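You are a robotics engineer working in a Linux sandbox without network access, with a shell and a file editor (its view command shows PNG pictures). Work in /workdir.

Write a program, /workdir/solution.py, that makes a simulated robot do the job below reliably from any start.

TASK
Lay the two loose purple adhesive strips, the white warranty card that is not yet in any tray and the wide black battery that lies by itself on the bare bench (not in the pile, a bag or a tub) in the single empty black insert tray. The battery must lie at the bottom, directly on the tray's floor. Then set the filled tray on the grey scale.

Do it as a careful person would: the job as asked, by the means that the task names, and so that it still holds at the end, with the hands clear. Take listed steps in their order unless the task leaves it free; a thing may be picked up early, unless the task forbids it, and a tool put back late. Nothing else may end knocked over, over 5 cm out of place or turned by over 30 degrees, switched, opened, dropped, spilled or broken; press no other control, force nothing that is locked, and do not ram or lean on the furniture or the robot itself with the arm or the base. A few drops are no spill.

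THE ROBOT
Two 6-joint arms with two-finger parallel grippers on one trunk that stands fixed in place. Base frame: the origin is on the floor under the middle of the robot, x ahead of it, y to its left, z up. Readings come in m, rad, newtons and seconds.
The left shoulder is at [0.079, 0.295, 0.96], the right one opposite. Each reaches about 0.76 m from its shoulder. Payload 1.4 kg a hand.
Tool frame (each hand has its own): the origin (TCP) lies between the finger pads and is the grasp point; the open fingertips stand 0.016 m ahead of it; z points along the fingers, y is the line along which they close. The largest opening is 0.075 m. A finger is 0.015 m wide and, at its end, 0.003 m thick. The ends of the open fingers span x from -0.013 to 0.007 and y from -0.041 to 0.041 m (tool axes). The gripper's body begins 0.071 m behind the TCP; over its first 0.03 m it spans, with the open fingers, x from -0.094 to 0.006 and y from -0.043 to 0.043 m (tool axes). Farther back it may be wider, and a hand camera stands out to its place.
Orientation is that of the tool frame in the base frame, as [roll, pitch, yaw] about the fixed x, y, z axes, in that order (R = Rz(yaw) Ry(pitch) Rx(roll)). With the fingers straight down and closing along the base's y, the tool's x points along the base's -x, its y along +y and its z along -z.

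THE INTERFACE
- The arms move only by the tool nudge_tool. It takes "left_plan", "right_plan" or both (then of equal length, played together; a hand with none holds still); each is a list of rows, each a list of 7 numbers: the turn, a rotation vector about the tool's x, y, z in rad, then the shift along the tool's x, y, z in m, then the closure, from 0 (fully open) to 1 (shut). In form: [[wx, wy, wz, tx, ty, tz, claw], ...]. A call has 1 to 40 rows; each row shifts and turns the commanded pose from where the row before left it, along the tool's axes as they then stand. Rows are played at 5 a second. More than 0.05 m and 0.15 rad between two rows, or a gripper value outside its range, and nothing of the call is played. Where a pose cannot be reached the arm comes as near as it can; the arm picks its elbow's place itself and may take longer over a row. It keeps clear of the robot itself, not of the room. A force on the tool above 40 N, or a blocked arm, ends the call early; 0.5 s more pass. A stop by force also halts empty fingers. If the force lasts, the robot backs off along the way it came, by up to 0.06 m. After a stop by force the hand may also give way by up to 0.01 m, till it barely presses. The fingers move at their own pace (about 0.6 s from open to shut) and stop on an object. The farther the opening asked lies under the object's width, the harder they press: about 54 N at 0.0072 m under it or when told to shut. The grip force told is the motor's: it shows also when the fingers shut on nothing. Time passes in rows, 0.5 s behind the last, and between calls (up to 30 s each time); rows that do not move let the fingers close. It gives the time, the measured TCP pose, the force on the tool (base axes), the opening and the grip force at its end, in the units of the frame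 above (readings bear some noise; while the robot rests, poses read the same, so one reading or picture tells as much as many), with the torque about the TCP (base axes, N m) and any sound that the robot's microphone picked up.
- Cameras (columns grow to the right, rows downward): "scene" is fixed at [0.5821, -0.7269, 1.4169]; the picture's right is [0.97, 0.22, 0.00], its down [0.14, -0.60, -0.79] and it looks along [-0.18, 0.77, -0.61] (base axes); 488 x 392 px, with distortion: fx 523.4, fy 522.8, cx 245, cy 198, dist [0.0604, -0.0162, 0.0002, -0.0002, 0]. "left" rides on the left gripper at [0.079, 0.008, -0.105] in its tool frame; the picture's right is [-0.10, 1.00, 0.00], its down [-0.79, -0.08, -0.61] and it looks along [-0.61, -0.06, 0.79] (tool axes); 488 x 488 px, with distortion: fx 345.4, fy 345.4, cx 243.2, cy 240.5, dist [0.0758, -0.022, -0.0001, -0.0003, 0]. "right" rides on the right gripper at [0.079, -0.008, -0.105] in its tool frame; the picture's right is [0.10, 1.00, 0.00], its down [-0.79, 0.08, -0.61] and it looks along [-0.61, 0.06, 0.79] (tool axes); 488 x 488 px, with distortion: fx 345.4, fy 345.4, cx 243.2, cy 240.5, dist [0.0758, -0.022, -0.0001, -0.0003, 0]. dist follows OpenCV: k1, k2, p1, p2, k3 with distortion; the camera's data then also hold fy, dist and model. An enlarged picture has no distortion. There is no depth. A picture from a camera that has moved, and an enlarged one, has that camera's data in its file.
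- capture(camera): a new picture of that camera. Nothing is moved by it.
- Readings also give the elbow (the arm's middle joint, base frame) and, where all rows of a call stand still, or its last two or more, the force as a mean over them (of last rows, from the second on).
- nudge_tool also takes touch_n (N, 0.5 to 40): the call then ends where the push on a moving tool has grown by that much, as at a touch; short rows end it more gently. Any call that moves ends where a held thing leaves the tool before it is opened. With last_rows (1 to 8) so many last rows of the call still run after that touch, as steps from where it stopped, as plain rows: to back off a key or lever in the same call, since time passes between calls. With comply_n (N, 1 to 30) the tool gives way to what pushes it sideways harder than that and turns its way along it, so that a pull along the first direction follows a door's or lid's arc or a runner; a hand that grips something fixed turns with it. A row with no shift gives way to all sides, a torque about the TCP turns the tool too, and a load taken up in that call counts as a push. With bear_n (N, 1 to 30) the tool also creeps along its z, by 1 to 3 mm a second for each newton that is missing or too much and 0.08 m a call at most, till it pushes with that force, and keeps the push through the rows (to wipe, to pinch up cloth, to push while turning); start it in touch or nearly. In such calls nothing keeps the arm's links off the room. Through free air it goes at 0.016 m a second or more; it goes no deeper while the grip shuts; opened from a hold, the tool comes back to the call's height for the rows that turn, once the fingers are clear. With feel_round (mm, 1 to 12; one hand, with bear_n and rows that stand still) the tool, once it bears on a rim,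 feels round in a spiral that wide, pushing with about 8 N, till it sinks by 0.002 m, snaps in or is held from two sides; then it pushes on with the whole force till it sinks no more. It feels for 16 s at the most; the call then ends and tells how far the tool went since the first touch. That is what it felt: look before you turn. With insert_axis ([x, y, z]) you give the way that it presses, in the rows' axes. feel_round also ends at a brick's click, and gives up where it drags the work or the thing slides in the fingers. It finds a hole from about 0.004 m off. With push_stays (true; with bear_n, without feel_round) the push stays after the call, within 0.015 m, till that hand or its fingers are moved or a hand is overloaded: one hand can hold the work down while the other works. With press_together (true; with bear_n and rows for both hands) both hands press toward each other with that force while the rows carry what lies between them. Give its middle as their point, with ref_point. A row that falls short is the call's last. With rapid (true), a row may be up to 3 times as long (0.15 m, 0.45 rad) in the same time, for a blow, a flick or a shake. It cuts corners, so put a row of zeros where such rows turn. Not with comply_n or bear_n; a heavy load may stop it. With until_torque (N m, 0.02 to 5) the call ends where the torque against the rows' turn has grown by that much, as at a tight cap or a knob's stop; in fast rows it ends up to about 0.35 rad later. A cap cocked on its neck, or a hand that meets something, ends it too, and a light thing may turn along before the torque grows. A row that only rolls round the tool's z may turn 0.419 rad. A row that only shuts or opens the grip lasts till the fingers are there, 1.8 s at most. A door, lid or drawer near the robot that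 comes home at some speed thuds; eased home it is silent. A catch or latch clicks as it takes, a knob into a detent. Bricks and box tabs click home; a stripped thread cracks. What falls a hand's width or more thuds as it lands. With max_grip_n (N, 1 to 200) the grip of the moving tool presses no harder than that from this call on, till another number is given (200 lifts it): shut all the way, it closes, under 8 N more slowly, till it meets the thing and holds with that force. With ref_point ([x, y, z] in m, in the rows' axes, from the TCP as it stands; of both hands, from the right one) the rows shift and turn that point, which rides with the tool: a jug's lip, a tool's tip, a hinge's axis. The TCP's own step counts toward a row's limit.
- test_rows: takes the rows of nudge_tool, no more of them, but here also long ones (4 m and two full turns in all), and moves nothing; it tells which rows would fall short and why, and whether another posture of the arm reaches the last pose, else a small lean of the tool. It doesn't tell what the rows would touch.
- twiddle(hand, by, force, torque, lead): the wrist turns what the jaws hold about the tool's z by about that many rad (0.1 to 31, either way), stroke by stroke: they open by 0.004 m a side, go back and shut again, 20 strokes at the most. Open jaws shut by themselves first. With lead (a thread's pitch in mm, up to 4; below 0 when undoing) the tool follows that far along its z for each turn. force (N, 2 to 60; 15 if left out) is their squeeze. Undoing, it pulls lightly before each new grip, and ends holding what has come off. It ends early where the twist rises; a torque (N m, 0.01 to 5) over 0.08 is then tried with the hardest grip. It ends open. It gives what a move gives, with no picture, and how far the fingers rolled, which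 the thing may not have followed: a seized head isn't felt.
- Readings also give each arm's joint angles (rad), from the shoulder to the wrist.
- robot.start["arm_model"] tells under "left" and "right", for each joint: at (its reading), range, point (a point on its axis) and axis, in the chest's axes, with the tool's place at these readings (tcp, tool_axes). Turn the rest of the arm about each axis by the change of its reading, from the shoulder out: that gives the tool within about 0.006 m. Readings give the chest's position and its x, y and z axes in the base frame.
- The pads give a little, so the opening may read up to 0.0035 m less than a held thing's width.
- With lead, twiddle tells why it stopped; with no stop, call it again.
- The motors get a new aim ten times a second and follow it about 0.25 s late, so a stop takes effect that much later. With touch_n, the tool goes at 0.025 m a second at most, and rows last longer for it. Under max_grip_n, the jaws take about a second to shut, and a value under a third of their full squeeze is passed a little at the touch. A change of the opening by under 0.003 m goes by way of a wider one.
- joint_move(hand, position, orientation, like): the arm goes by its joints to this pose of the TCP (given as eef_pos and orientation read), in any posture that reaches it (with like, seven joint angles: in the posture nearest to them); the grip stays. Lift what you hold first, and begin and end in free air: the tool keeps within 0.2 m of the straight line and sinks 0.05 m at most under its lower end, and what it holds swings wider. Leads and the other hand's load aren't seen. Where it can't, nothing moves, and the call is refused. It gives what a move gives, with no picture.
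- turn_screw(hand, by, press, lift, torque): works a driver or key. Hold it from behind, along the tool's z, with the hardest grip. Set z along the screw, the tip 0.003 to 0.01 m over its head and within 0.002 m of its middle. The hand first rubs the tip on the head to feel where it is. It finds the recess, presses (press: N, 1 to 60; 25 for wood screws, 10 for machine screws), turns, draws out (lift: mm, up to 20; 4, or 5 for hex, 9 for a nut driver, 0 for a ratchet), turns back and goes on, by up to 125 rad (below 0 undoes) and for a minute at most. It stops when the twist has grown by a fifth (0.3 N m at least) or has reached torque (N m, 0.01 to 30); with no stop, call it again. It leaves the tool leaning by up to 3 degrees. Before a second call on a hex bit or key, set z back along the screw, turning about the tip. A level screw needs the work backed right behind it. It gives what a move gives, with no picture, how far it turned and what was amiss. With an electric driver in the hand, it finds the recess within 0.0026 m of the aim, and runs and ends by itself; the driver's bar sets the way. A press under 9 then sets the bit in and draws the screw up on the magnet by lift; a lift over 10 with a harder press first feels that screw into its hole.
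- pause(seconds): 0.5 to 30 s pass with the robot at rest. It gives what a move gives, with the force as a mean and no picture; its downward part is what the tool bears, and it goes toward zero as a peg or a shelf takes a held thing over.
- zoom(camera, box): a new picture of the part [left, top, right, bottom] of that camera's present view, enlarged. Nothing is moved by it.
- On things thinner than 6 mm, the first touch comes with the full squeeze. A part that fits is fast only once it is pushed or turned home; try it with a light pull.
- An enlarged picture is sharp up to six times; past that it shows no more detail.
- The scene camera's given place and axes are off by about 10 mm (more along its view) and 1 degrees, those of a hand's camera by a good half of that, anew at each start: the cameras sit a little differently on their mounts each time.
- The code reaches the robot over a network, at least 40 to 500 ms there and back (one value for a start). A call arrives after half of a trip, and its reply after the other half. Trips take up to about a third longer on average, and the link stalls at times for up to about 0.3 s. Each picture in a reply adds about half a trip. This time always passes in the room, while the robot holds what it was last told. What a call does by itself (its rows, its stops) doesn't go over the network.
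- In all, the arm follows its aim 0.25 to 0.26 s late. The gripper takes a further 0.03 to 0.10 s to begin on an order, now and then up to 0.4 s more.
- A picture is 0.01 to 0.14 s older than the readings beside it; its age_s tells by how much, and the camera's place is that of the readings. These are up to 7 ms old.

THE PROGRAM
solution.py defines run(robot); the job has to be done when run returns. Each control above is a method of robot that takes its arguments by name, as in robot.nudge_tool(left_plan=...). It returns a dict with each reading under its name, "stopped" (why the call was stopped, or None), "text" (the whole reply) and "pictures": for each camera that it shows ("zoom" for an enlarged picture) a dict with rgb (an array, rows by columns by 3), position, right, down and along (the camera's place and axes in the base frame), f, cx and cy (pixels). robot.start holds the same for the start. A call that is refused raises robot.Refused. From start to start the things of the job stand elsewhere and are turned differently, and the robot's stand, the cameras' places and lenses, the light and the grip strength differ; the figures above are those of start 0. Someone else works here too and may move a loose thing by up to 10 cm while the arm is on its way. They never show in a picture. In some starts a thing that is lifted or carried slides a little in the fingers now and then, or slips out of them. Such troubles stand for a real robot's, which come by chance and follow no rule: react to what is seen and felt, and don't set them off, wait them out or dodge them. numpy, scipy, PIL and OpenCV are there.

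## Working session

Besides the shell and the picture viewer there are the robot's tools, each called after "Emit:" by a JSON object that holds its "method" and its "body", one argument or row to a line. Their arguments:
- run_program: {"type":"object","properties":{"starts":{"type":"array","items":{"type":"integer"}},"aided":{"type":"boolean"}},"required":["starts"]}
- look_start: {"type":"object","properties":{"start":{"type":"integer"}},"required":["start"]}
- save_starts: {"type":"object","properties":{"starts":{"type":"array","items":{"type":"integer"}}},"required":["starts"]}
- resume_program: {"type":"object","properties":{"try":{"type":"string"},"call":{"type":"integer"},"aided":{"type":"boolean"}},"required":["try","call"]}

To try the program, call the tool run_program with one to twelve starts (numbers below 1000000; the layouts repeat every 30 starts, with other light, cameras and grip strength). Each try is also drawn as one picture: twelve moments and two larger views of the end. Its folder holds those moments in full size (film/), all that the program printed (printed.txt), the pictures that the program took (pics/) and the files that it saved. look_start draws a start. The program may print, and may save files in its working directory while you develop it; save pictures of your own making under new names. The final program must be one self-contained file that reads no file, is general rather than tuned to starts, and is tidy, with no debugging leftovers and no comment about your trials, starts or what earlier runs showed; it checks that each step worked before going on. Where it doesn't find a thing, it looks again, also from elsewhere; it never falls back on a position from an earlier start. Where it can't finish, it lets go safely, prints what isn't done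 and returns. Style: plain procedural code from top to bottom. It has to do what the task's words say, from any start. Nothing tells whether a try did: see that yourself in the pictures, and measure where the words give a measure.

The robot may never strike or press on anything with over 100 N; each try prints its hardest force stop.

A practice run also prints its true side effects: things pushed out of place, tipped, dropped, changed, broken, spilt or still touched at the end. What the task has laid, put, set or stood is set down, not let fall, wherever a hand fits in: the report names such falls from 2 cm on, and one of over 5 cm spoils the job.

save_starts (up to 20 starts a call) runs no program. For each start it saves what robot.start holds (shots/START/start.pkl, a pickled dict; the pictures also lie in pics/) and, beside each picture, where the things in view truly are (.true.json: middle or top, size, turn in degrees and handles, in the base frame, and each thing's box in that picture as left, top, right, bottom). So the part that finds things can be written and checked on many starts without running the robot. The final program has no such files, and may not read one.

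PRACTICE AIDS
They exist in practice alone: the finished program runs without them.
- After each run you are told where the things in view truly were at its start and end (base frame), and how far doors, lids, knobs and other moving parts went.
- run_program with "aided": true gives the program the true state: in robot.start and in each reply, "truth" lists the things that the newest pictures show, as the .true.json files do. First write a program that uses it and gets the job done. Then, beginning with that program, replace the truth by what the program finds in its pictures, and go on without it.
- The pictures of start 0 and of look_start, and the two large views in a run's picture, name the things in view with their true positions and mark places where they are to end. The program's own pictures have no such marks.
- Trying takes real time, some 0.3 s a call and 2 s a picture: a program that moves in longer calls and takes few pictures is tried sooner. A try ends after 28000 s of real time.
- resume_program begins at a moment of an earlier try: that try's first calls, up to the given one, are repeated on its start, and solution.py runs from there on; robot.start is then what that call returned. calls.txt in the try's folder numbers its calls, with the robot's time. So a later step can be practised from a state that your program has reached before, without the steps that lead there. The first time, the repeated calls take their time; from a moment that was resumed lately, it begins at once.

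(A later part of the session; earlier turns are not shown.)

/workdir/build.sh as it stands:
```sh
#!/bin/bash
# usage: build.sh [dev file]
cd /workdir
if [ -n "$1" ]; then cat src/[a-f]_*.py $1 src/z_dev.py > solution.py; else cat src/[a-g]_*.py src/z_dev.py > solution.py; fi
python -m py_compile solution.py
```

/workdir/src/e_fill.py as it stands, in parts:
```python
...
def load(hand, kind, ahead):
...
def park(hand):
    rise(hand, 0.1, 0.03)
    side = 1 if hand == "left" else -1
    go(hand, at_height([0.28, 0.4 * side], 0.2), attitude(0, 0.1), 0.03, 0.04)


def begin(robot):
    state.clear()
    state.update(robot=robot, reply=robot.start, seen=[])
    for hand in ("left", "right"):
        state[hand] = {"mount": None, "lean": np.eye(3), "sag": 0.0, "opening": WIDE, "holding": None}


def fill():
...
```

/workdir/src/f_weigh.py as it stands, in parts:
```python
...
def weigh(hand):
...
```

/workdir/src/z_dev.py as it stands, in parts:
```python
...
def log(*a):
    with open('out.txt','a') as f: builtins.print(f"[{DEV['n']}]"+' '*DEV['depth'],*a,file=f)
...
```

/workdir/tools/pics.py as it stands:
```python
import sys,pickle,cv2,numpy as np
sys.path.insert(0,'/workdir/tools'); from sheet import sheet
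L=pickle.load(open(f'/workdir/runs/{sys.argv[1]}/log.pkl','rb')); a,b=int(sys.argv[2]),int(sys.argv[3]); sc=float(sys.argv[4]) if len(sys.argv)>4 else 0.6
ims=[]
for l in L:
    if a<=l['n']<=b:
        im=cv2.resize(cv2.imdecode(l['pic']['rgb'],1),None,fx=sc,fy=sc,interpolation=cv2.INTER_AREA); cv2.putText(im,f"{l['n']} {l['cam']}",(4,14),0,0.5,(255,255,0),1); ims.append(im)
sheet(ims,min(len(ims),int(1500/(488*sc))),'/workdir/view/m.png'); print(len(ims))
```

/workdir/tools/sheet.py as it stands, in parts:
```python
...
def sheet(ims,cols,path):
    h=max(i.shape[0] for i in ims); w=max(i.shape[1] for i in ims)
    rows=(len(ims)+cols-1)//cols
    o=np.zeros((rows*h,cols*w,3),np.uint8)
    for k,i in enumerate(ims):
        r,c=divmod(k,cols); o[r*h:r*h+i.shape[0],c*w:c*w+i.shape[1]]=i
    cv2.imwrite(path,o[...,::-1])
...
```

Emit:
{"method": "resume_program", "body": {
  "try": "015_start5",
  "call": 167,
  "aided": true
}}

```text
start 5: the program ran to its end; ended at 329 s after 57 calls; force stops 0; side effects: none; picture: runs/017_start5/film.png
truly, at the start (base frame, m): wide battery middle [0.481, -0.057, 0.762], turned -45.0 degrees; insert top [0.359, 0.079, 0.762], turned -45.0 degrees; adhesive strip middle [0.534, 0.11, 0.76], its own corners [[0.503, 0.104, 0.76], [0.522, 0.08, 0.76], [0.565, 0.116, 0.76], [0.546, 0.139, 0.76]], 100% lying open; adhesive strip middle [0.569, 0.081, 0.76], its own corners [[0.54, 0.07, 0.76], [0.562, 0.05, 0.76], [0.599, 0.093, 0.76], [0.576, 0.112, 0.76]], 100% lying open; warranty card middle [0.488, 0.163, 0.76], its own corners [[0.44, 0.156, 0.76], [0.489, 0.114, 0.76], [0.536, 0.17, 0.76], [0.487, 0.211, 0.76]], 100% lying open; insert tray middle [0.361, 0.078, 0.767], turned -45.0 degrees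; check scale middle [0.616, -0.255, 0.769], turned 90.0 degrees; short battery middle [0.564, 0.416, 0.794], turned -67.0 degrees; short battery middle [0.561, 0.422, 0.767], turned -57.0 degrees; short battery middle [0.571, 0.417, 0.771], turned -60.0 degrees; short battery middle [0.559, 0.424, 0.762], turned -56.0 degrees; phone battery middle [0.645, 0.027, 0.765], turned 45.0 degrees; returns tub middle [0.661, 0.011, 0.785], turned -45.0 degrees; phone battery middle [0.677, -0.006, 0.765], turned 46.0 degrees
truly, at the end (base frame, m): wide battery middle [0.615, -0.256, 0.782], turned -48.0 degrees; insert top [0.611, -0.264, 0.78], turned -49.0 degrees; adhesive strip middle [0.622, -0.278, 0.785], its own corners [[0.591, -0.285, 0.785], [0.61, -0.308, 0.785], [0.653, -0.272, 0.785], [0.634, -0.249, 0.785]], 100% lying open; adhesive strip middle [0.605, -0.249, 0.785], its own corners [[0.574, -0.257, 0.785], [0.595, -0.279, 0.785], [0.636, -0.241, 0.785], [0.615, -0.219, 0.785]], 100% lying open; warranty card middle [0.618, -0.257, 0.784], its own corners [[0.618, -0.208, 0.784], [0.57, -0.251, 0.784], [0.619, -0.305, 0.784], [0.666, -0.262, 0.784]], 100% lying open; insert tray middle [0.612, -0.265, 0.785], turned -49.0 degrees; check scale middle [0.616, -0.255, 0.769], turned 90.0 degrees; front filled anti-static bag middle [0.237, 0.634, 0.764]; short battery middle [0.567, 0.421, 0.821], turned -81.0 degrees; phone battery middle [0.566, 0.37, 0.821], turned -173.0 degrees; phone battery middle [0.573, 0.403, 0.825], turned -89.0 degrees; short battery middle [0.564, 0.419, 0.807], turned -75.0 degrees; short battery middle [0.57, 0.422, 0.816], turned -81.0 degrees; phone battery middle [0.568, 0.37, 0.816], turned -170.0 degrees; phone battery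 middle [0.569, 0.369, 0.812], turned -169.0 degrees; short battery middle [0.572, 0.422, 0.812], turned -80.0 degrees
truly, parts that move: check scale tare button slides from 0 (shut) to 2 (open) mm: -0 at the start, -0 to -0 on the way, -0 at the end
```

```bash
cd /workdir && grep -v TRUTH runs/017_start5/out.txt | cut -c1-230; python tools/pics.py 017_start5 14 60 0.6
```

```text
[0] > weigh (right)
[5]  < learn_mount (right (view view)) = None None
[10]  < learn_mount (right (view view view view)) = None None
[14]  < learn_mount (right (view view view view view view)) = None ([0.071,-0.004,-0.118] R)
[14]  > find (right scale)
[16]   < look (right) = (view (<scale 0.623,-0.257 y-0 s0.96 m1.00 v0.9>)) lean=[ 0.6  0.3 -0.1] sag=2.4 h=156
[16]  < find  = (view <scale 0.623,-0.257 y-0 s0.96 m1.00 v0.9>) 
[16]  > find (right tray)
[18]   < look (right) = (view (<tray 0.364,0.093 y134 s0.97 m0.87 v0.9>)) lean=[ 0.5 -3.5 -0.1] sag=-2.9 h=146
[18]  < find  = (view <tray 0.364,0.093 y134 s0.97 m0.87 v0.9>) 
[18]  < plan_carry (right R) = (1 0.760 0.262 [0.623,-0.257,0.760] 0.705) 
[18]  > take_tray (right 1 0.760 0.262)
[21]   < look (right None) = (view (<tray 0.362,0.089 y135 s1.01 m1.00 v0.4>)) lean=[ 1.5 -3.6 -0.4] sag=-2.4 h=52
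[24]   < look (right None) = (view (<tray 0.365,0.091 y135 s0.94 m0.96 v0.5>)) lean=[ 0.9 -3.7 -0.2] sag=0.6 h=28
[29]   < touch_down (right 3) = None tip=[0.305,0.155,0.006] Fz=3.5 w=0.0278
[33]   < holds (right None tray) = True tip=[0.304,0.154,0.038] Fz=-1.9 w=0.0039
[33]  < take_tray  = 0.778 
[33]  < turning_place (right [0.365,0.091,0.760] [0.623,-0.257,0.760] R) = [0.494,-0.083,0.760] 
[33]  > move_tray (right 1 0.262 [0.494,-0.083,0.760] 0.778)
[34]   < holds (right None tray) = True tip=[0.336,0.112,0.038] Fz=-1.4 w=0.0039
[35]   < holds (right None tray) = True tip=[0.369,0.067,0.036] Fz=-1.2 w=0.0039
[36]   < holds (right None tray) = True tip=[0.400,0.023,0.036] Fz=-1.1 w=0.0039
[37]   < holds (right None tray) = True tip=[0.433,-0.020,0.037] Fz=-2.2 w=0.0039
[37]  < move_tray  = True 
[37]  > move_tray (right 1 0.262 [0.494,-0.083,0.760] 0.705)
[39]   < holds (right None tray) = True tip=[0.439,-0.017,0.036] Fz=0.6 w=0.0039
[39]  < move_tray  = True 
[39]  > move_tray (right 1 0.262 [0.623,-0.257,0.760] 0.705)
[41]   < holds (right None tray) = True tip=[0.471,-0.060,0.037] Fz=-0.1 w=0.0039
[42]   < holds (right None tray) = True tip=[0.502,-0.104,0.036] Fz=0.7 w=0.0039
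[43]   < holds (right None tray) = True tip=[0.535,-0.147,0.037] Fz=-1.0 w=0.0039
[44]   < holds (right None tray) = True tip=[0.567,-0.190,0.037] Fz=0.0 w=0.0039
[44]  < move_tray  = True 
[45]  < look (right None) = (view ()) lean=[ 0.9 -3.7 -0.2] sag=0.6 h=37
[45]  > set_down (right 0.018)
[49]   < touch_down (right 3) = None tip=[0.568,-0.190,0.022] Fz=4.4 w=0.0039
[52]  < set_down  = None 
[55] < weigh  = None 
[56] END cpu 5 batt[0.615, -0.256, 0.782] y-48 t0 stri[0.622, -0.278, 0.785] top0.785 stri[0.605, -0.249, 0.785] top0.785 card[0.618, -0.257, 0.784] top0.784 tray[0.612, -0.265, 0.785] y-49 t0
8
```

View /workdir/view/m.png

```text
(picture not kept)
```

```bash
cd /workdir && cat > src/g_run.py <<'E'


def run(robot):
    begin(robot)
    fill()
    weigh("right")
    park("right")
E
./build.sh
```

```text
(no output)
```

Emit:
{"method": "run_program", "body": {
  "starts": [1,2,3,7,12,14],
  "aided": true
}}

```text
start 1: the program ran to its end; ended at 306 s after 202 calls; force stops 0; side effects: none; picture: runs/018_start1/film.png
truly, at the start (base frame, m): wide battery middle [0.481, -0.057, 0.762], turned -45.0 degrees; insert top [0.359, 0.079, 0.762], turned -45.0 degrees; adhesive strip middle [0.534, 0.11, 0.76], its own corners [[0.503, 0.104, 0.76], [0.522, 0.08, 0.76], [0.565, 0.116, 0.76], [0.546, 0.139, 0.76]], 100% lying open; adhesive strip middle [0.569, 0.081, 0.76], its own corners [[0.54, 0.07, 0.76], [0.562, 0.05, 0.76], [0.599, 0.093, 0.76], [0.576, 0.112, 0.76]], 100% lying open; warranty card middle [0.488, 0.163, 0.76], its own corners [[0.44, 0.156, 0.76], [0.489, 0.114, 0.76], [0.536, 0.17, 0.76], [0.487, 0.211, 0.76]], 100% lying open; insert tray middle [0.361, 0.078, 0.767], turned -45.0 degrees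; check scale middle [0.552, -0.223, 0.769], turned 38.0 degrees; phone battery middle [0.566, 0.37, 0.821], turned -173.0 degrees; phone battery middle [0.568, 0.37, 0.816], turned -170.0 degrees; phone battery middle [0.567, 0.366, 0.807], turned -165.0 degrees; phone battery middle [0.569, 0.369, 0.812], turned -169.0 degrees; phone battery middle [0.571, 0.367, 0.803], turned -164.0 degrees; phone battery middle [0.571, 0.363, 0.794], turned -156.0 degrees; phone battery middle [0.571, 0.367, 0.798], turned -163.0 degrees; phone battery middle [0.571, 0.361, 0.789], turned -157.0 degrees; phone battery middle [0.571, 0.359, 0.785], turned -157.0 degrees
truly, at the end (base frame, m): wide battery middle [0.346, 0.093, 0.764], turned -46.0 degrees; insert top [0.347, 0.092, 0.762], turned -46.0 degrees; adhesive strip middle [0.464, 0.167, 0.76], its own corners [[0.495, 0.176, 0.76], [0.489, 0.147, 0.76], [0.434, 0.159, 0.76], [0.44, 0.188, 0.76]], 100% lying open; adhesive strip middle [0.337, 0.101, 0.767], its own corners [[0.307, 0.092, 0.767], [0.329, 0.071, 0.767], [0.368, 0.111, 0.767], [0.346, 0.132, 0.767]], 100% lying open; warranty card middle [0.346, 0.091, 0.766], its own corners [[0.342, 0.139, 0.766], [0.298, 0.093, 0.766], [0.349, 0.043, 0.766], [0.394, 0.089, 0.767]], 100% lying open; insert tray middle [0.348, 0.091, 0.767], turned -46.0 degrees; check scale middle [0.552, -0.223, 0.769], turned 38.0 degrees; check scale tare button middle [0.631, -0.241, 0.779], slid to -0.0 (shut 0.0, open 0.002)
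truly, parts that move: check scale tare button slides from 0 (shut) to 2 (open) mm: -0 at the start, -0 to -0 on the way, -0 at the end
EXC

start 2: the program ran to its end; ended at 171 s after 112 calls; force stops 0; side effects: none; picture: runs/018_start2/film.png
truly, at the start (base frame, m): wide battery middle [0.445, -0.021, 0.762], turned -45.0 degrees; insert top [0.324, 0.115, 0.762], turned -45.0 degrees; adhesive strip middle [0.498, 0.145, 0.76], its own corners [[0.467, 0.139, 0.76], [0.486, 0.116, 0.76], [0.53, 0.151, 0.76], [0.511, 0.174, 0.76]], 100% lying open; adhesive strip middle [0.534, 0.117, 0.76], its own corners [[0.504, 0.106, 0.76], [0.527, 0.086, 0.76], [0.564, 0.128, 0.76], [0.541, 0.148, 0.76]], 100% lying open; warranty card middle [0.452, 0.198, 0.76], its own corners [[0.405, 0.191, 0.76], [0.454, 0.15, 0.76], [0.5, 0.205, 0.76], [0.451, 0.246, 0.76]], 100% lying open; insert tray middle [0.325, 0.113, 0.767], turned -45.0 degrees; check scale middle [0.583, -0.254, 0.769], turned -61.0 degrees; check scale tare button middle [0.554, -0.33, 0.779], slid to -0.0 (shut 0.0, open 0.002); phone battery middle [0.531, 0.405, 0.821], turned -173.0 degrees; phone battery middle [0.533, 0.406, 0.816], turned -170.0 degrees; phone battery middle [0.532, 0.401, 0.807], turned -165.0 degrees; phone battery middle [0.533, 0.405, 0.812], turned -169.0 degrees; phone battery middle [0.536, 0.403, 0.803], turned -164.0 degrees; phone battery middle [0.535, 0.398, 0.794], turned -156.0 degrees; phone battery middle [0.536, 0.403, 0.798], turned -163.0 degrees; phone battery middle [0.536, 0.397, 0.789], turned -157.0 degrees
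truly, at the end (base frame, m): wide battery middle [0.327, 0.112, 0.764], turned -45.0 degrees; insert top [0.324, 0.115, 0.762], turned -45.0 degrees; adhesive strip middle [0.498, 0.145, 0.76], its own corners [[0.467, 0.139, 0.76], [0.486, 0.116, 0.76], [0.53, 0.151, 0.76], [0.511, 0.174, 0.76]], 100% lying open; adhesive strip middle [0.534, 0.117, 0.76], its own corners [[0.504, 0.106, 0.76], [0.527, 0.086, 0.76], [0.564, 0.128, 0.76], [0.541, 0.148, 0.76]], 100% lying open; warranty card middle [0.294, 0.148, 0.766], its own corners [[0.294, 0.197, 0.766], [0.246, 0.154, 0.765], [0.294, 0.1, 0.767], [0.342, 0.143, 0.767]], 100% lying open; insert tray middle [0.325, 0.113, 0.767], turned -45.0 degrees; check scale middle [0.583, -0.254, 0.769], turned -61.0 degrees; check scale tare button middle [0.554, -0.33, 0.779], slid to -0.0 (shut 0.0, open 0.002); phone battery middle [0.61, 0.062, 0.765], turned 45.0 degrees; returns tub middle [0.626, 0.046, 0.785], turned -45.0 degrees
truly, parts that move: check scale tare button slides from 0 (shut) to 2 (open) mm: -0 at the start, -0 to -0 on the way, -0 at the end
EXC

start 3: the program ran to its end; ended at 323 s after 196 calls; force stops 0; side effects: none; picture: runs/018_start3/film.png
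truly, at the start (base frame, m): wide battery middle [0.516, -0.092, 0.762], turned -45.0 degrees; insert top [0.395, 0.044, 0.762], turned -45.0 degrees; adhesive strip middle [0.569, 0.074, 0.76], its own corners [[0.538, 0.068, 0.76], [0.557, 0.045, 0.76], [0.6, 0.08, 0.76], [0.582, 0.104, 0.76]], 100% lying open; adhesive strip middle [0.605, 0.046, 0.76], its own corners [[0.575, 0.035, 0.76], [0.598, 0.015, 0.76], [0.634, 0.057, 0.76], [0.612, 0.077, 0.76]], 100% lying open; warranty card middle [0.523, 0.127, 0.76], its own corners [[0.476, 0.12, 0.76], [0.525, 0.079, 0.76], [0.571, 0.134, 0.76], [0.522, 0.175, 0.76]], 100% lying open; insert tray middle [0.396, 0.042, 0.767], turned -45.0 degrees; check scale middle [0.599, -0.251, 0.769], turned -43.0 degrees; check scale tare button middle [0.594, -0.332, 0.779], slid to -0.0 (shut 0.0, open 0.002); phone battery middle [0.68, -0.008, 0.765], turned 45.0 degrees; returns tub middle [0.697, -0.025, 0.785], turned -45.0 degrees; phone battery middle [0.601, 0.334, 0.821], turned -173.0 degrees; phone battery middle [0.604, 0.335, 0.816], turned -170.0 degrees; phone battery middle [0.603, 0.33, 0.807], turned -165.0 degrees; phone battery middle [0.604, 0.334, 0.812], turned -169.0 degrees; phone battery middle [0.713, -0.041, 0.765], turned 46.0 degrees; phone battery middle [0.606, 0.332, 0.803], turned -164.0 degrees
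truly, at the end (base frame, m): wide battery middle [0.393, 0.046, 0.764], turned -44.0 degrees; insert top [0.394, 0.044, 0.762], turned -45.0 degrees; adhesive strip middle [0.384, 0.052, 0.767], its own corners [[0.354, 0.042, 0.767], [0.376, 0.021, 0.767], [0.414, 0.063, 0.767], [0.392, 0.083, 0.767]], 100% lying open; adhesive strip middle [0.37, 0.075, 0.767], its own corners [[0.34, 0.064, 0.766], [0.362, 0.044, 0.767], [0.4, 0.085, 0.767], [0.378, 0.106, 0.766]], 100% lying open; warranty card middle [0.394, 0.041, 0.766], its own corners [[0.392, 0.09, 0.766], [0.346, 0.045, 0.766], [0.396, -0.007, 0.766], [0.442, 0.038, 0.766]], 100% lying open; insert tray middle [0.396, 0.042, 0.767], turned -45.0 degrees; check scale middle [0.599, -0.251, 0.769], turned -43.0 degrees; check scale tare button middle [0.594, -0.332, 0.779], slid to -0.0 (shut 0.0, open 0.002)
truly, parts that move: check scale tare button slides from 0 (shut) to 2 (open) mm: -0 at the start, -0 to -0 on the way, -0 at the end
EXC

start 7: the program ran to its end; ended at 306 s after 192 calls; force stops 0; side effects: none; picture: runs/018_start7/film.png
truly, at the start (base frame, m): wide battery middle [0.445, -0.021, 0.762], turned -45.0 degrees; insert top [0.324, 0.115, 0.762], turned -45.0 degrees; adhesive strip middle [0.499, 0.145, 0.76], its own corners [[0.467, 0.139, 0.76], [0.486, 0.116, 0.76], [0.53, 0.151, 0.76], [0.511, 0.174, 0.76]], 100% lying open; adhesive strip middle [0.534, 0.117, 0.76], its own corners [[0.504, 0.105, 0.76], [0.527, 0.086, 0.76], [0.564, 0.128, 0.76], [0.541, 0.148, 0.76]], 100% lying open; warranty card middle [0.453, 0.198, 0.76], its own corners [[0.405, 0.191, 0.76], [0.454, 0.15, 0.76], [0.5, 0.205, 0.76], [0.451, 0.246, 0.76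]], 100% lying open; insert tray middle [0.325, 0.113, 0.767], turned -45.0 degrees; check scale middle [0.569, -0.184, 0.769], turned 101.0 degrees; phone battery middle [0.531, 0.405, 0.821], turned -173.0 degrees; phone battery middle [0.533, 0.406, 0.816], turned -170.0 degrees; phone battery middle [0.532, 0.401, 0.807], turned -165.0 degrees; phone battery middle [0.533, 0.405, 0.812], turned -169.0 degrees; phone battery middle [0.536, 0.403, 0.803], turned -164.0 degrees; phone battery middle [0.535, 0.398, 0.794], turned -156.0 degrees; phone battery middle [0.536, 0.402, 0.798], turned -163.0 degrees; phone battery middle [0.536, 0.396, 0.789], turned -157.0 degrees; phone battery middle [0.536, 0.394, 0.785], turned -157.0 degrees
truly, at the end (base frame, m): wide battery middle [0.323, 0.117, 0.764], turned -46.0 degrees; insert top [0.324, 0.115, 0.762], turned -45.0 degrees; adhesive strip middle [0.29, 0.151, 0.767], its own corners [[0.26, 0.142, 0.766], [0.281, 0.121, 0.767], [0.321, 0.16, 0.767], [0.3, 0.181, 0.766]], 100% lying open; adhesive strip middle [0.31, 0.128, 0.768], its own corners [[0.28, 0.116, 0.767], [0.304, 0.097, 0.767], [0.339, 0.14, 0.767], [0.316, 0.159, 0.767]], 100% lying open; warranty card middle [0.325, 0.121, 0.766], its own corners [[0.321, 0.169, 0.766], [0.277, 0.122, 0.766], [0.329, 0.073, 0.766], [0.373, 0.119, 0.766]], 100% lying open; insert tray middle [0.325, 0.113, 0.767], turned -45.0 degrees; check scale middle [0.569, -0.184, 0.769], turned 101.0 degrees; phone battery middle [0.61, 0.062, 0.765], turned 45.0 degrees; returns tub middle [0.626, 0.046, 0.785], turned -45.0 degrees
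truly, parts that move: check scale tare button slides from 0 (shut) to 2 (open) mm: -0 at the start, -0 to -0 on the way, -0 at the end
EXC

start 12: the program ran to its end; ended at 120 s after 85 calls; force stops 0; side effects: card is still touched; picture: runs/018_start12/film.png
truly, at the start (base frame, m): wide battery middle [0.481, 0.014, 0.762], turned -45.0 degrees; insert top [0.359, 0.15, 0.762], turned -45.0 degrees; adhesive strip middle [0.534, 0.181, 0.76], its own corners [[0.503, 0.175, 0.76], [0.521, 0.151, 0.76], [0.565, 0.187, 0.76], [0.546, 0.21, 0.76]], 100% lying open; adhesive strip middle [0.569, 0.152, 0.76], its own corners [[0.539, 0.141, 0.76], [0.562, 0.121, 0.76], [0.599, 0.164, 0.76], [0.576, 0.183, 0.76]], 100% lying open; warranty card middle [0.488, 0.234, 0.76], its own corners [[0.44, 0.227, 0.76], [0.489, 0.185, 0.76], [0.535, 0.241, 0.76], [0.486, 0.282, 0.76]], 100% lying open; insert tray middle [0.361, 0.149, 0.767], turned -45.0 degrees; check scale middle [0.583, -0.173, 0.769], turned 76.0 degrees; phone battery middle [0.567, 0.437, 0.807], turned -165.0 degrees; phone battery middle [0.569, 0.44, 0.812], turned -169.0 degrees; phone battery middle [0.57, 0.434, 0.794], turned -156.0 degrees; phone battery middle [0.571, 0.432, 0.789], turned -157.0 degrees; phone battery middle [0.571, 0.438, 0.798], turned -163.0 degrees; phone battery middle [0.571, 0.43, 0.785], turned -157.0 degrees; phone battery middle [0.571, 0.43, 0.78], turned -154.0 degrees; phone battery middle [0.571, 0.428, 0.776], turned -151.0 degrees; phone battery middle [0.571, 0.429, 0.771], turned -150.0 degrees
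truly, at the end (base frame, m): wide battery middle [0.359, 0.152, 0.764], turned -45.0 degrees; insert top [0.359, 0.15, 0.762], turned -45.0 degrees; adhesive strip middle [0.534, 0.181, 0.76], its own corners [[0.503, 0.175, 0.76], [0.521, 0.151, 0.76], [0.565, 0.187, 0.76], [0.546, 0.21, 0.76]], 100% lying open; adhesive strip middle [0.569, 0.152, 0.76], its own corners [[0.539, 0.141, 0.76], [0.562, 0.121, 0.76], [0.599, 0.164, 0.76], [0.576, 0.183, 0.76]], 100% lying open; warranty card middle [0.371, 0.251, 0.931], its own corners [[0.341, 0.285, 0.921], [0.331, 0.228, 0.922], [0.402, 0.219, 0.924], [0.412, 0.272, 0.925]], 94% lying open; insert tray middle [0.361, 0.149, 0.767], turned -45.0 degrees; check scale middle [0.583, -0.173, 0.769], turned 76.0 degrees; phone battery middle [0.566, 0.441, 0.821], turned -173.0 degrees; phone battery middle [0.568, 0.441, 0.816], turned -170.0 degrees; phone battery middle [0.567, 0.437, 0.807], turned -165.0 degrees; phone battery middle [0.569, 0.44, 0.812], turned -169.0 degrees; phone battery middle [0.571, 0.438, 0.803], turned -164.0 degrees; phone battery middle [0.57, 0.434, 0.794], turned -156.0 degrees; phone battery middle [0.571, 0.438, 0.798], turned -163.0 degrees; phone battery middle [0.571, 0.432, 0.789], turned -157.0 degrees; phone battery middle [0.571, 0.43, 0.785], turned -157.0 degrees
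truly, parts that move: check scale tare button slides from 0 (shut) to 2 (open) mm: -0 at the start, -0 to -0 on the way, -0 at the end
EXC

start 14: the program ran to its end; ended at 135 s after 90 calls; force stops 0; side effects: none; picture: runs/018_start14/film.png
truly, at the start (base frame, m): wide battery middle [0.516, -0.092, 0.762], turned -45.0 degrees; insert top [0.395, 0.044, 0.762], turned -45.0 degrees; adhesive strip middle [0.569, 0.074, 0.76], its own corners [[0.538, 0.068, 0.76], [0.557, 0.045, 0.76], [0.6, 0.08, 0.76], [0.582, 0.104, 0.76]], 100% lying open; adhesive strip middle [0.605, 0.046, 0.76], its own corners [[0.575, 0.035, 0.76], [0.598, 0.015, 0.76], [0.634, 0.058, 0.76], [0.612, 0.077, 0.76]], 100% lying open; warranty card middle [0.523, 0.127, 0.76], its own corners [[0.476, 0.12, 0.76], [0.525, 0.079, 0.76], [0.571, 0.135, 0.76], [0.522, 0.176, 0.76]], 100% lying open; insert tray middle [0.396, 0.043, 0.767], turned -45.0 degrees; check scale middle [0.687, -0.343, 0.769], turned 121.0 degrees
truly, at the end (base frame, m): wide battery middle [0.393, 0.044, 0.764], turned -44.0 degrees; insert top [0.394, 0.044, 0.762], turned -45.0 degrees; adhesive strip middle [0.569, 0.074, 0.76], its own corners [[0.538, 0.068, 0.76], [0.557, 0.045, 0.76], [0.6, 0.08, 0.76], [0.582, 0.104, 0.76]], 100% lying open; adhesive strip middle [0.605, 0.046, 0.76], its own corners [[0.575, 0.035, 0.76], [0.598, 0.015, 0.76], [0.634, 0.058, 0.76], [0.612, 0.077, 0.76]], 100% lying open; warranty card middle [0.36, 0.079, 0.766], its own corners [[0.358, 0.127, 0.766], [0.312, 0.082, 0.766], [0.363, 0.031, 0.766], [0.408, 0.075, 0.766]], 100% lying open; insert tray middle [0.396, 0.043, 0.767], turned -45.0 degrees; check scale middle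 [0.687, -0.343, 0.769], turned 121.0 degrees
truly, parts that move: check scale tare button slides from 0 (shut) to 2 (open) mm: -0 at the start, -0 to -0 on the way, -0 at the end
EXC
```

```bash
cd /workdir; cat > tools/log.sh <<'E'
#!/bin/bash
# compact log: log.sh RUN from to
awk -v a=${2:-0} -v b=${3:-9999} '{ if (match($0,/^\[[0-9]+\]/)) n=substr($0,2,RLENGTH-2)+0; if (n>=a && n<=b) print }' /workdir/runs/$1/out.txt | grep -v '^ *[~^]\+ *$' | grep -v '^  File\|^    [a-z]\|^$' | sed -e 's/(view //; s/(left[^)]*) = //; s/(right[^)]*) = //; s/ top0\.[0-9]*//g; s/0\.\([0-9][0-9][0-9]\)/.\1/g; s/, /,/g; s/  */ /g' | cut -c1-${4:-200}
E
chmod +x tools/log.sh; for s in 1 2 3 7 12 14; do echo == $s; grep -h "Unfinished\|Error" runs/018_start$s/out.txt | tail -1; grep -c STOPPED runs/018_start$s/out.txt; done; tools/log.sh 018_start2 55 112
```

```text
== 1
<run_path>.Unfinished: no loose strip is to be seen
1
== 2
<run_path>.Unfinished: no loose card is to be seen
1
== 3
<run_path>.Unfinished: no loose strip is to be seen
2
== 7
<run_path>.Unfinished: no loose strip is to be seen
2
== 12
<run_path>.Unfinished: the hand cannot be lined up with the tray
1
== 14
<run_path>.Unfinished: no loose card is to be seen
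1
[57] < touch_down None tip=[.333,.102,.007] Fz=5.2 w=.0548
[58] < holds True tip=[.333,.102,.007] Fz=5.2 w=.0548
[61] < lay = True 
 TRUTH batt[.327,.112,.764] y-45 t0 stri[.498,.145,0.76] stri[.534,.117,0.76] card[.452,.198,0.76] tray[.325,.113,.767] y-45 t0
[62] < look (<tray .331,.103 y132 s1.02 m0.88 v0.5> <card .464,.181 y47 s0.96 m1.00 v0.3>)) lean=[ 1.2 1.8 -0.1] sag=-1.0 h=47
[62] < load = None 
 TRUTH batt[.327,.112,.764] y-45 t0 stri[.498,.145,0.76] stri[.534,.117,0.76] card[.452,.198,0.76] tray[.325,.113,.767] y-45 t0
[62] > load (left card 0)
[62] > find (left card)
[64] < look (<card .460,.193 y47 s1.05 m1.00 v1.0> <tray .328,.115 y132 s0.97 m0.86 v0.4> <strip .539,.108 y47 s0.92 m0.92 v0.9> <strip .504,.138 y37 s0.92 m0.95 v1.0>)) lean=[ 1.1 0.4 -0.1] sag=-0.7 
[64] < find = <card .460,.193 y47 s1.05 m1.00 v1.0>) 
[64] < least_tilt .140 
[64] > pick (left <card .460,.193 y47 s1.05 m1.00 v1.0> .140)
[67] < look (<card .455,.200 y47 s1.06 m1.00 v1.0> <strip .533,.114 y46 s1.00 m0.97 v0.7> <strip .499,.145 y36 s0.99 m0.77 v1.0>)) lean=[-0.5 2. 0.2] sag=0.3 h=40
[72] < look (<card .455,.199 y47 s1.08 m1.00 v1.0> <strip .498,.144 y36 s1.02 m0.91 v1.0> <strip .533,.114 y46 s0.96 m0.93 v0.3>)) lean=[-0.6 2.1 0.2] sag=-0.1 h=14
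[85] < press_evenly None tip=[.453,.200,-.000] Fz=9.1 w=.0746
[86] STOPPED stopped in row 3 (left hand): the held thing left the tool; the commanded pose is now the measured one
[90] < holds True tip=[.457,.198,.034] Fz=-1.9 w=.0525
[90] < pick = True 
 TRUTH batt[.327,.112,.764] y-45 t0 stri[.498,.145,0.76] stri[.534,.117,0.76] card[.455,0.2,.802] tray[.325,.113,.767] y-45 t0
[90] > lay (left .140 0)
[92] < holds False tip=[.305,.135,.030] Fz=-1.2 w=.0525
[92] < lay = False 
 TRUTH batt[.327,.112,.764] y-45 t0 stri[.498,.145,0.76] stri[.534,.117,0.76] card[.306,0.14,.796] tray[.325,.113,.767] y-45 t0
[94] > find (left card)
[97] < look (<strip .505,.138 y36 s1.02 m0.95 v1.0> <strip .540,.107 y47 s1.00 m0.95 v0.9> <tray .328,.116 y132 s0.99 m0.84 v0.4>)) lean=[0.8 0.6 0.1] sag=1.3 h=160
[100] < look (<tray .330,.105 y132 s1.01 m0.91 v0.7>)) lean=[0.4 1.7 0.2] sag=3.7 h=147
[102] < look (<strip .507,.138 y36 s1.06 m1.00 v1.0> <strip .542,.108 y46 s1.04 m0.95 v1.0> <tray .331,.115 y132 s0.87 m0.97 v0.3>)) lean=[0.8 1.3 0.1] sag=-0.3 h=152
[104] < look (<strip .549,.097 y46 s0.93 m1.00 v0.3> <tray .338,.105 y132 s0.81 m1.00 v0.3>)) lean=[0.6 1.6 0.1] sag=5.0 h=158
[106] < look (<strip .509,.136 y36 s1.06 m0.98 v1.0> <strip .543,.106 y46 s1.04 m0.98 v1.0>)) lean=[ 1.2 1.8 -0. ] sag=-1.6 h=136
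[108] < look (<strip .535,.114 y46 s1.00 m0.95 v1.0> <strip .500,.144 y36 s0.99 m0.94 v0.8>)) lean=[ 1.6 1.2 -0.1] sag=-0.7 h=156
[110] < look (<strip .535,.109 y46 s1.03 m0.95 v1.0> <strip .500,.139 y36 s1.03 m0.95 v1.0>)) lean=[ 1.5 0.2 -0.1] sag=-0.2 h=151
[112] < look ()) lean=[ 1.5 0.2 -0.1] sag=-0.2 h=149
[112] < find = (None None) 
[112] Traceback (most recent call last):
<run_path>.Unfinished: no loose card is to be seen
[112] END cpu 24 batt[.327,.112,.764] y-45 t0 stri[.498,.145,0.76] stri[.534,.117,0.76] card[.294,.148,.766] tray[.325,.113,.767] y-45 t0
```

```bash
cd /workdir && for s in 1 3 7 14; do echo == $s; tools/log.sh 018_start$s 0 999 | grep "holds\|lay =\|STOP\|MISS" | tr '\n' ' ' | sed 's/tip=//g; s/< holds//g' | cut -c1-1800; echo; done; cat > tools/mix.py <<'E'
import sys,pickle,cv2,numpy as np
sys.path.insert(0,'/workdir/tools'); from sheet import sheet
sc=float(sys.argv[1]); ims=[]
for a in sys.argv[2:]:
    run,ns=a.split(':'); L={l['n']:l for l in pickle.load(open(f'/workdir/runs/{run}/log.pkl','rb'))}
    for n in ns.split(','):
        l=L[int(n)]; im=cv2.resize(cv2.imdecode(l['pic']['rgb'],1),None,fx=sc,fy=sc,interpolation=cv2.INTER_AREA); cv2.putText(im,f"{run[3:]} {n}",(4,14),0,0.5,(255,255,0),1); ims.append(im)
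sheet(ims,min(len(ims),int(1500/(488*sc))),'/workdir/view/m.png')
E
tools/log.sh 018_start12 62 90
```

```text
== 1
[30]  True [.489,-.058,.033] Fz=-1.6 w=.0549 [34]  True [.337,.111,.033] Fz=-1.0 w=.0549 [36]  True [.354,.097,.032] Fz=-0.8 w=.0549 [47]  True [.353,.093,.006] Fz=5.7 w=.0549 [50] < lay = True  [79]  True [.490,.166,.030] Fz=0.2 w=.0527 [81]  True [.326,.124,.031] Fz=-0.8 w=.0512 [84]  True [.351,.092,.030] Fz=0.7 w=.0533 [90]  True [.352,.093,.012] Fz=1.6 w=.0533 [93] < lay = True  [118]  True [.576,.081,.029] Fz=-1.0 w=.0429 [121]  True [.327,.121,.032] Fz=0.3 w=.0429 [124]  True [.340,.104,.030] Fz=0.1 w=.0429 [129]  True [.341,.105,.013] Fz=1.9 w=.0429 [132] < lay = True  [155] STOPPED stopped in row 7 (left hand): the held thing left the tool; the commanded pose is now the measured one [159]  False [.537,.108,.031] Fz=-0.3 w=.0437 [182]  False [.530,.123,.030] Fz=-2.8 w=.0447 

== 3
[38]  True [.518,-.101,.030] Fz=-2.5 w=.0549 [40]  True [.364,.061,.031] Fz=-2.3 w=.0549 [43]  True [.396,.035,.031] Fz=0.3 w=.0549 [50]  True [.394,.034,.004] Fz=4.1 w=.0549 [53] < lay = True  [79] STOPPED stopped in row 4 (left hand): the held thing left the tool; the commanded pose is now the measured one [82]  True [.525,.129,.026] Fz=-1.2 w=.0525 [84]  True [.368,.063,.032] Fz=-1.7 w=.0525 [89]  True [.367,.063,.031] Fz=1.5 w=.0525 [96]  True [.362,.070,.026] Fz=0.4 w=.0525 [98]  True [.392,.033,.031] Fz=0.2 w=.0525 [105]  True [.394,.033,.011] Fz=1.9 w=.0525 [108] < lay = True  [130]  True [.571,.071,.025] Fz=-1.6 w=.0435 [134]  True [.367,.061,.031] Fz=1.3 w=.0435 [136]  True [.382,.048,.028] Fz=1.0 w=.0435 [141]  True [.383,.045,.012] Fz=1.9 w=.0435 [144] < lay = True  [167] STOPPED stopped in row 7 (left hand): the held thing left the tool; the commanded pose is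 now the measured one [171]  True [.609,.041,.034] Fz=-1.9 w=.0435 [174]  False [.365,.064,.030] Fz=-0.5 w=.0435 [174] < lay = False  

== 7
[29]  True [.453,-.027,.031] Fz=-2.2 w=.0547 [30] STOPPED stopped in row 8 (left hand): the held thing left the tool; the commanded pose is now the measured one [32]  False [.302,.136,.027] Fz=-0.9 w=.0456 [32] < lay = False  [54]  True [.433,-.007,.031] Fz=-2.5 w=.0550 [57]  True [.303,.136,.032] Fz=0.1 w=.0550 [59]  True [.324,.108,.030] Fz=0.7 w=.0550 [65]  True [.327,.110,.005] Fz=4.5 w=.0550 [68] < lay = True  [94]  True [.453,.201,.030] Fz=-1.9 w=.0524 [97]  True [.303,.139,.031] Fz=-0.5 w=.0524 [102]  True [.295,.149,.033] Fz=1.5 w=.0524 [105]  True [.324,.104,.031] Fz=0.6 w=.0524 [109]  True [.328,.110,.011] Fz=1.4 w=.0524 [112] < lay = True  [130]  True [.504,.139,.030] Fz=-1.6 w=.0438 [133]  False [.303,.139,.031] Fz=-0.3 w=.0438 [133] < lay = False  [149] STOPPED stopped in row 7 (left hand): the held thing left the tool; the commanded pose is now the measured one [153]  True [.537,.114,.024] Fz=-1.9 w=.0440 [156]  True [.302,.140,.029] Fz=-0.4 w=.0440 [159]  True [.314,.120,.030] Fz=0.7 w=.0440 [166]  True [.314,.122,.011] Fz=1.4 w=.0440 [169] < lay = True  

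== 14
[31]  True [.520,-.090,.028] Fz=-2.6 w=.0549 [34]  True [.373,.067,.033] Fz=-0.5 w=.0550 [36]  True [.402,.044,.033] Fz=-0.7 w=.0550 [41]  True [.398,.041,.004] Fz=5.4 w=.0550 [44] < lay = True  [64] STOPPED stopped in row 3 (left hand): the held thing left the tool; the commanded pose is now the measured one [67]  True [.524,.131,.029] Fz=-1.0 w=.0528 [70]  False [.369,.072,.030] Fz=-1.7 w=.0528 [70] < lay = False  

[62] < holds True tip=[.493,.235,.027] Fz=-1.4 w=.0525
[62] < pick = True 
 TRUTH batt[.359,.152,.764] y-45 t0 stri[.534,.181,0.76] stri[.569,.152,0.76] card[.486,.235,.796] tray[.361,.149,.767] y-45 t0
[62] > lay (left .140 0)
[65] < holds True tip=[.332,.160,.031] Fz=-1.8 w=.0525
[65] < look ()) lean=[-4.7 1.5 1.1] sag=-3.9 h=31
[65] > find (left tray)
[68] < look (<tray .371,.148 y135 s0.95 m0.88 v0.5> <strip .589,.148 y45 s0.87 m0.67 v0.2>)) lean=[-3.2 2.6 1. ] sag=3.6 h=164
[70] < look ()) lean=[-3.2 2.6 1. ] sag=3.6 h=151
[72] < look (<tray .367,.146 y135 s1.01 m0.86 v0.5> <strip .579,.148 y47 s0.96 m1.00 v0.3>)) lean=[-2.2 3.8 1. ] sag=2.0 h=150
[72] < find = <tray .367,.146 y135 s1.01 m0.86 v0.5>) 
[75] < holds True tip=[.337,.175,.027] Fz=0.4 w=.0525
[75] < look ()) lean=[-2.2 3.8 1. ] sag=2.0 h=27
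[75] > find (left tray)
[78] < look (<tray .366,.145 y135 s1.01 m0.87 v0.5>)) lean=[-1.7 4.8 0.9] sag=1.8 h=155
[78] < find = <tray .366,.145 y135 s1.01 m0.87 v0.5>) 
[81] < holds True tip=[.337,.173,.029] Fz=1.0 w=.0525
[81] < look (<battery .314,.181 y45 s0.81 m0.86 v0.7>)) lean=[-0.9 6. 0.7] sag=-7.0 h=20
[81] > find (left tray)
[85] < look (<tray .367,.143 y135 s1.02 m0.89 v0.5>)) lean=[-1. 4.6 0.8] sag=-1.3 h=160
[85] < find = <tray .367,.143 y135 s1.02 m0.89 v0.5>) 
[85] Traceback (most recent call last):
<run_path>.Unfinished: the hand cannot be lined up with the tray
[85] END cpu 17 batt[.359,.152,.764] y-45 t0 stri[.534,.181,0.76] stri[.569,.152,0.76] card[.371,.251,.931] tray[.361,.149,.767] y-45 t0
```

```bash
cd /workdir && python tools/mix.py 0.6 018_start2:90,92 018_start14:67,70 018_start3:171,174 018_start7:32,130,133 018_start1:159,182 018_start12:62,65,75,81; tools/log.sh 018_start7 29 36; tools/log.sh 018_start1 150 186 | grep -v "< look"
```

```text
[29] < holds True tip=[.453,-.027,.031] Fz=-2.2 w=.0547
[29] < pick = True 
 TRUTH batt[.447,-.022,.789] y-45 t0 stri[.499,.145,0.76] card[.453,.198,0.76] tray[.325,.113,.767] y-45 t0
[29] > lay (left .209 0)
[30] STOPPED stopped in row 8 (left hand): the held thing left the tool; the commanded pose is now the measured one
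[32] < holds False tip=[.302,.136,.027] Fz=-0.9 w=.0456
[32] < lay = False 
 TRUTH batt[.426,-.002,.762] y-45 t0 stri[.499,.145,0.76] stri[.534,.117,0.76] card[.453,.198,0.76] tray[.325,.113,.767] y-45 t0
[34] > find (left battery)
[154] < press_evenly None tip=[.535,.109,-.000] Fz=9.0 w=.0745
[155] STOPPED stopped in row 7 (left hand): the held thing left the tool; the commanded pose is now the measured one
[159] < holds False tip=[.537,.108,.031] Fz=-0.3 w=.0437
[159] < pick = False 
 TRUTH batt[.346,.093,.764] y-46 t0 stri[.529,.124,0.76] stri[.337,.101,.767] card[.346,.091,.766] tray[.348,.091,.767] y-46 t0
[161] > find (left strip)
[164] < find = <strip .534,.126 y41 s0.97 m1.00 v1.0>) 
[164] < least_tilt .349 
[164] > pick (left <strip .534,.126 y41 s0.97 m1.00 v1.0> .349)
[177] < press_evenly None tip=[.531,.123,.001] Fz=8.6 w=.0745
[182] < holds False tip=[.530,.123,.030] Fz=-2.8 w=.0447
[182] < pick = False 
 TRUTH batt[.346,.093,.764] y-46 t0 stri[.464,.167,0.76] stri[.337,.101,.767] card[.346,.091,.766] tray[.348,.091,.767] y-46 t0
[184] > find (left strip)
```

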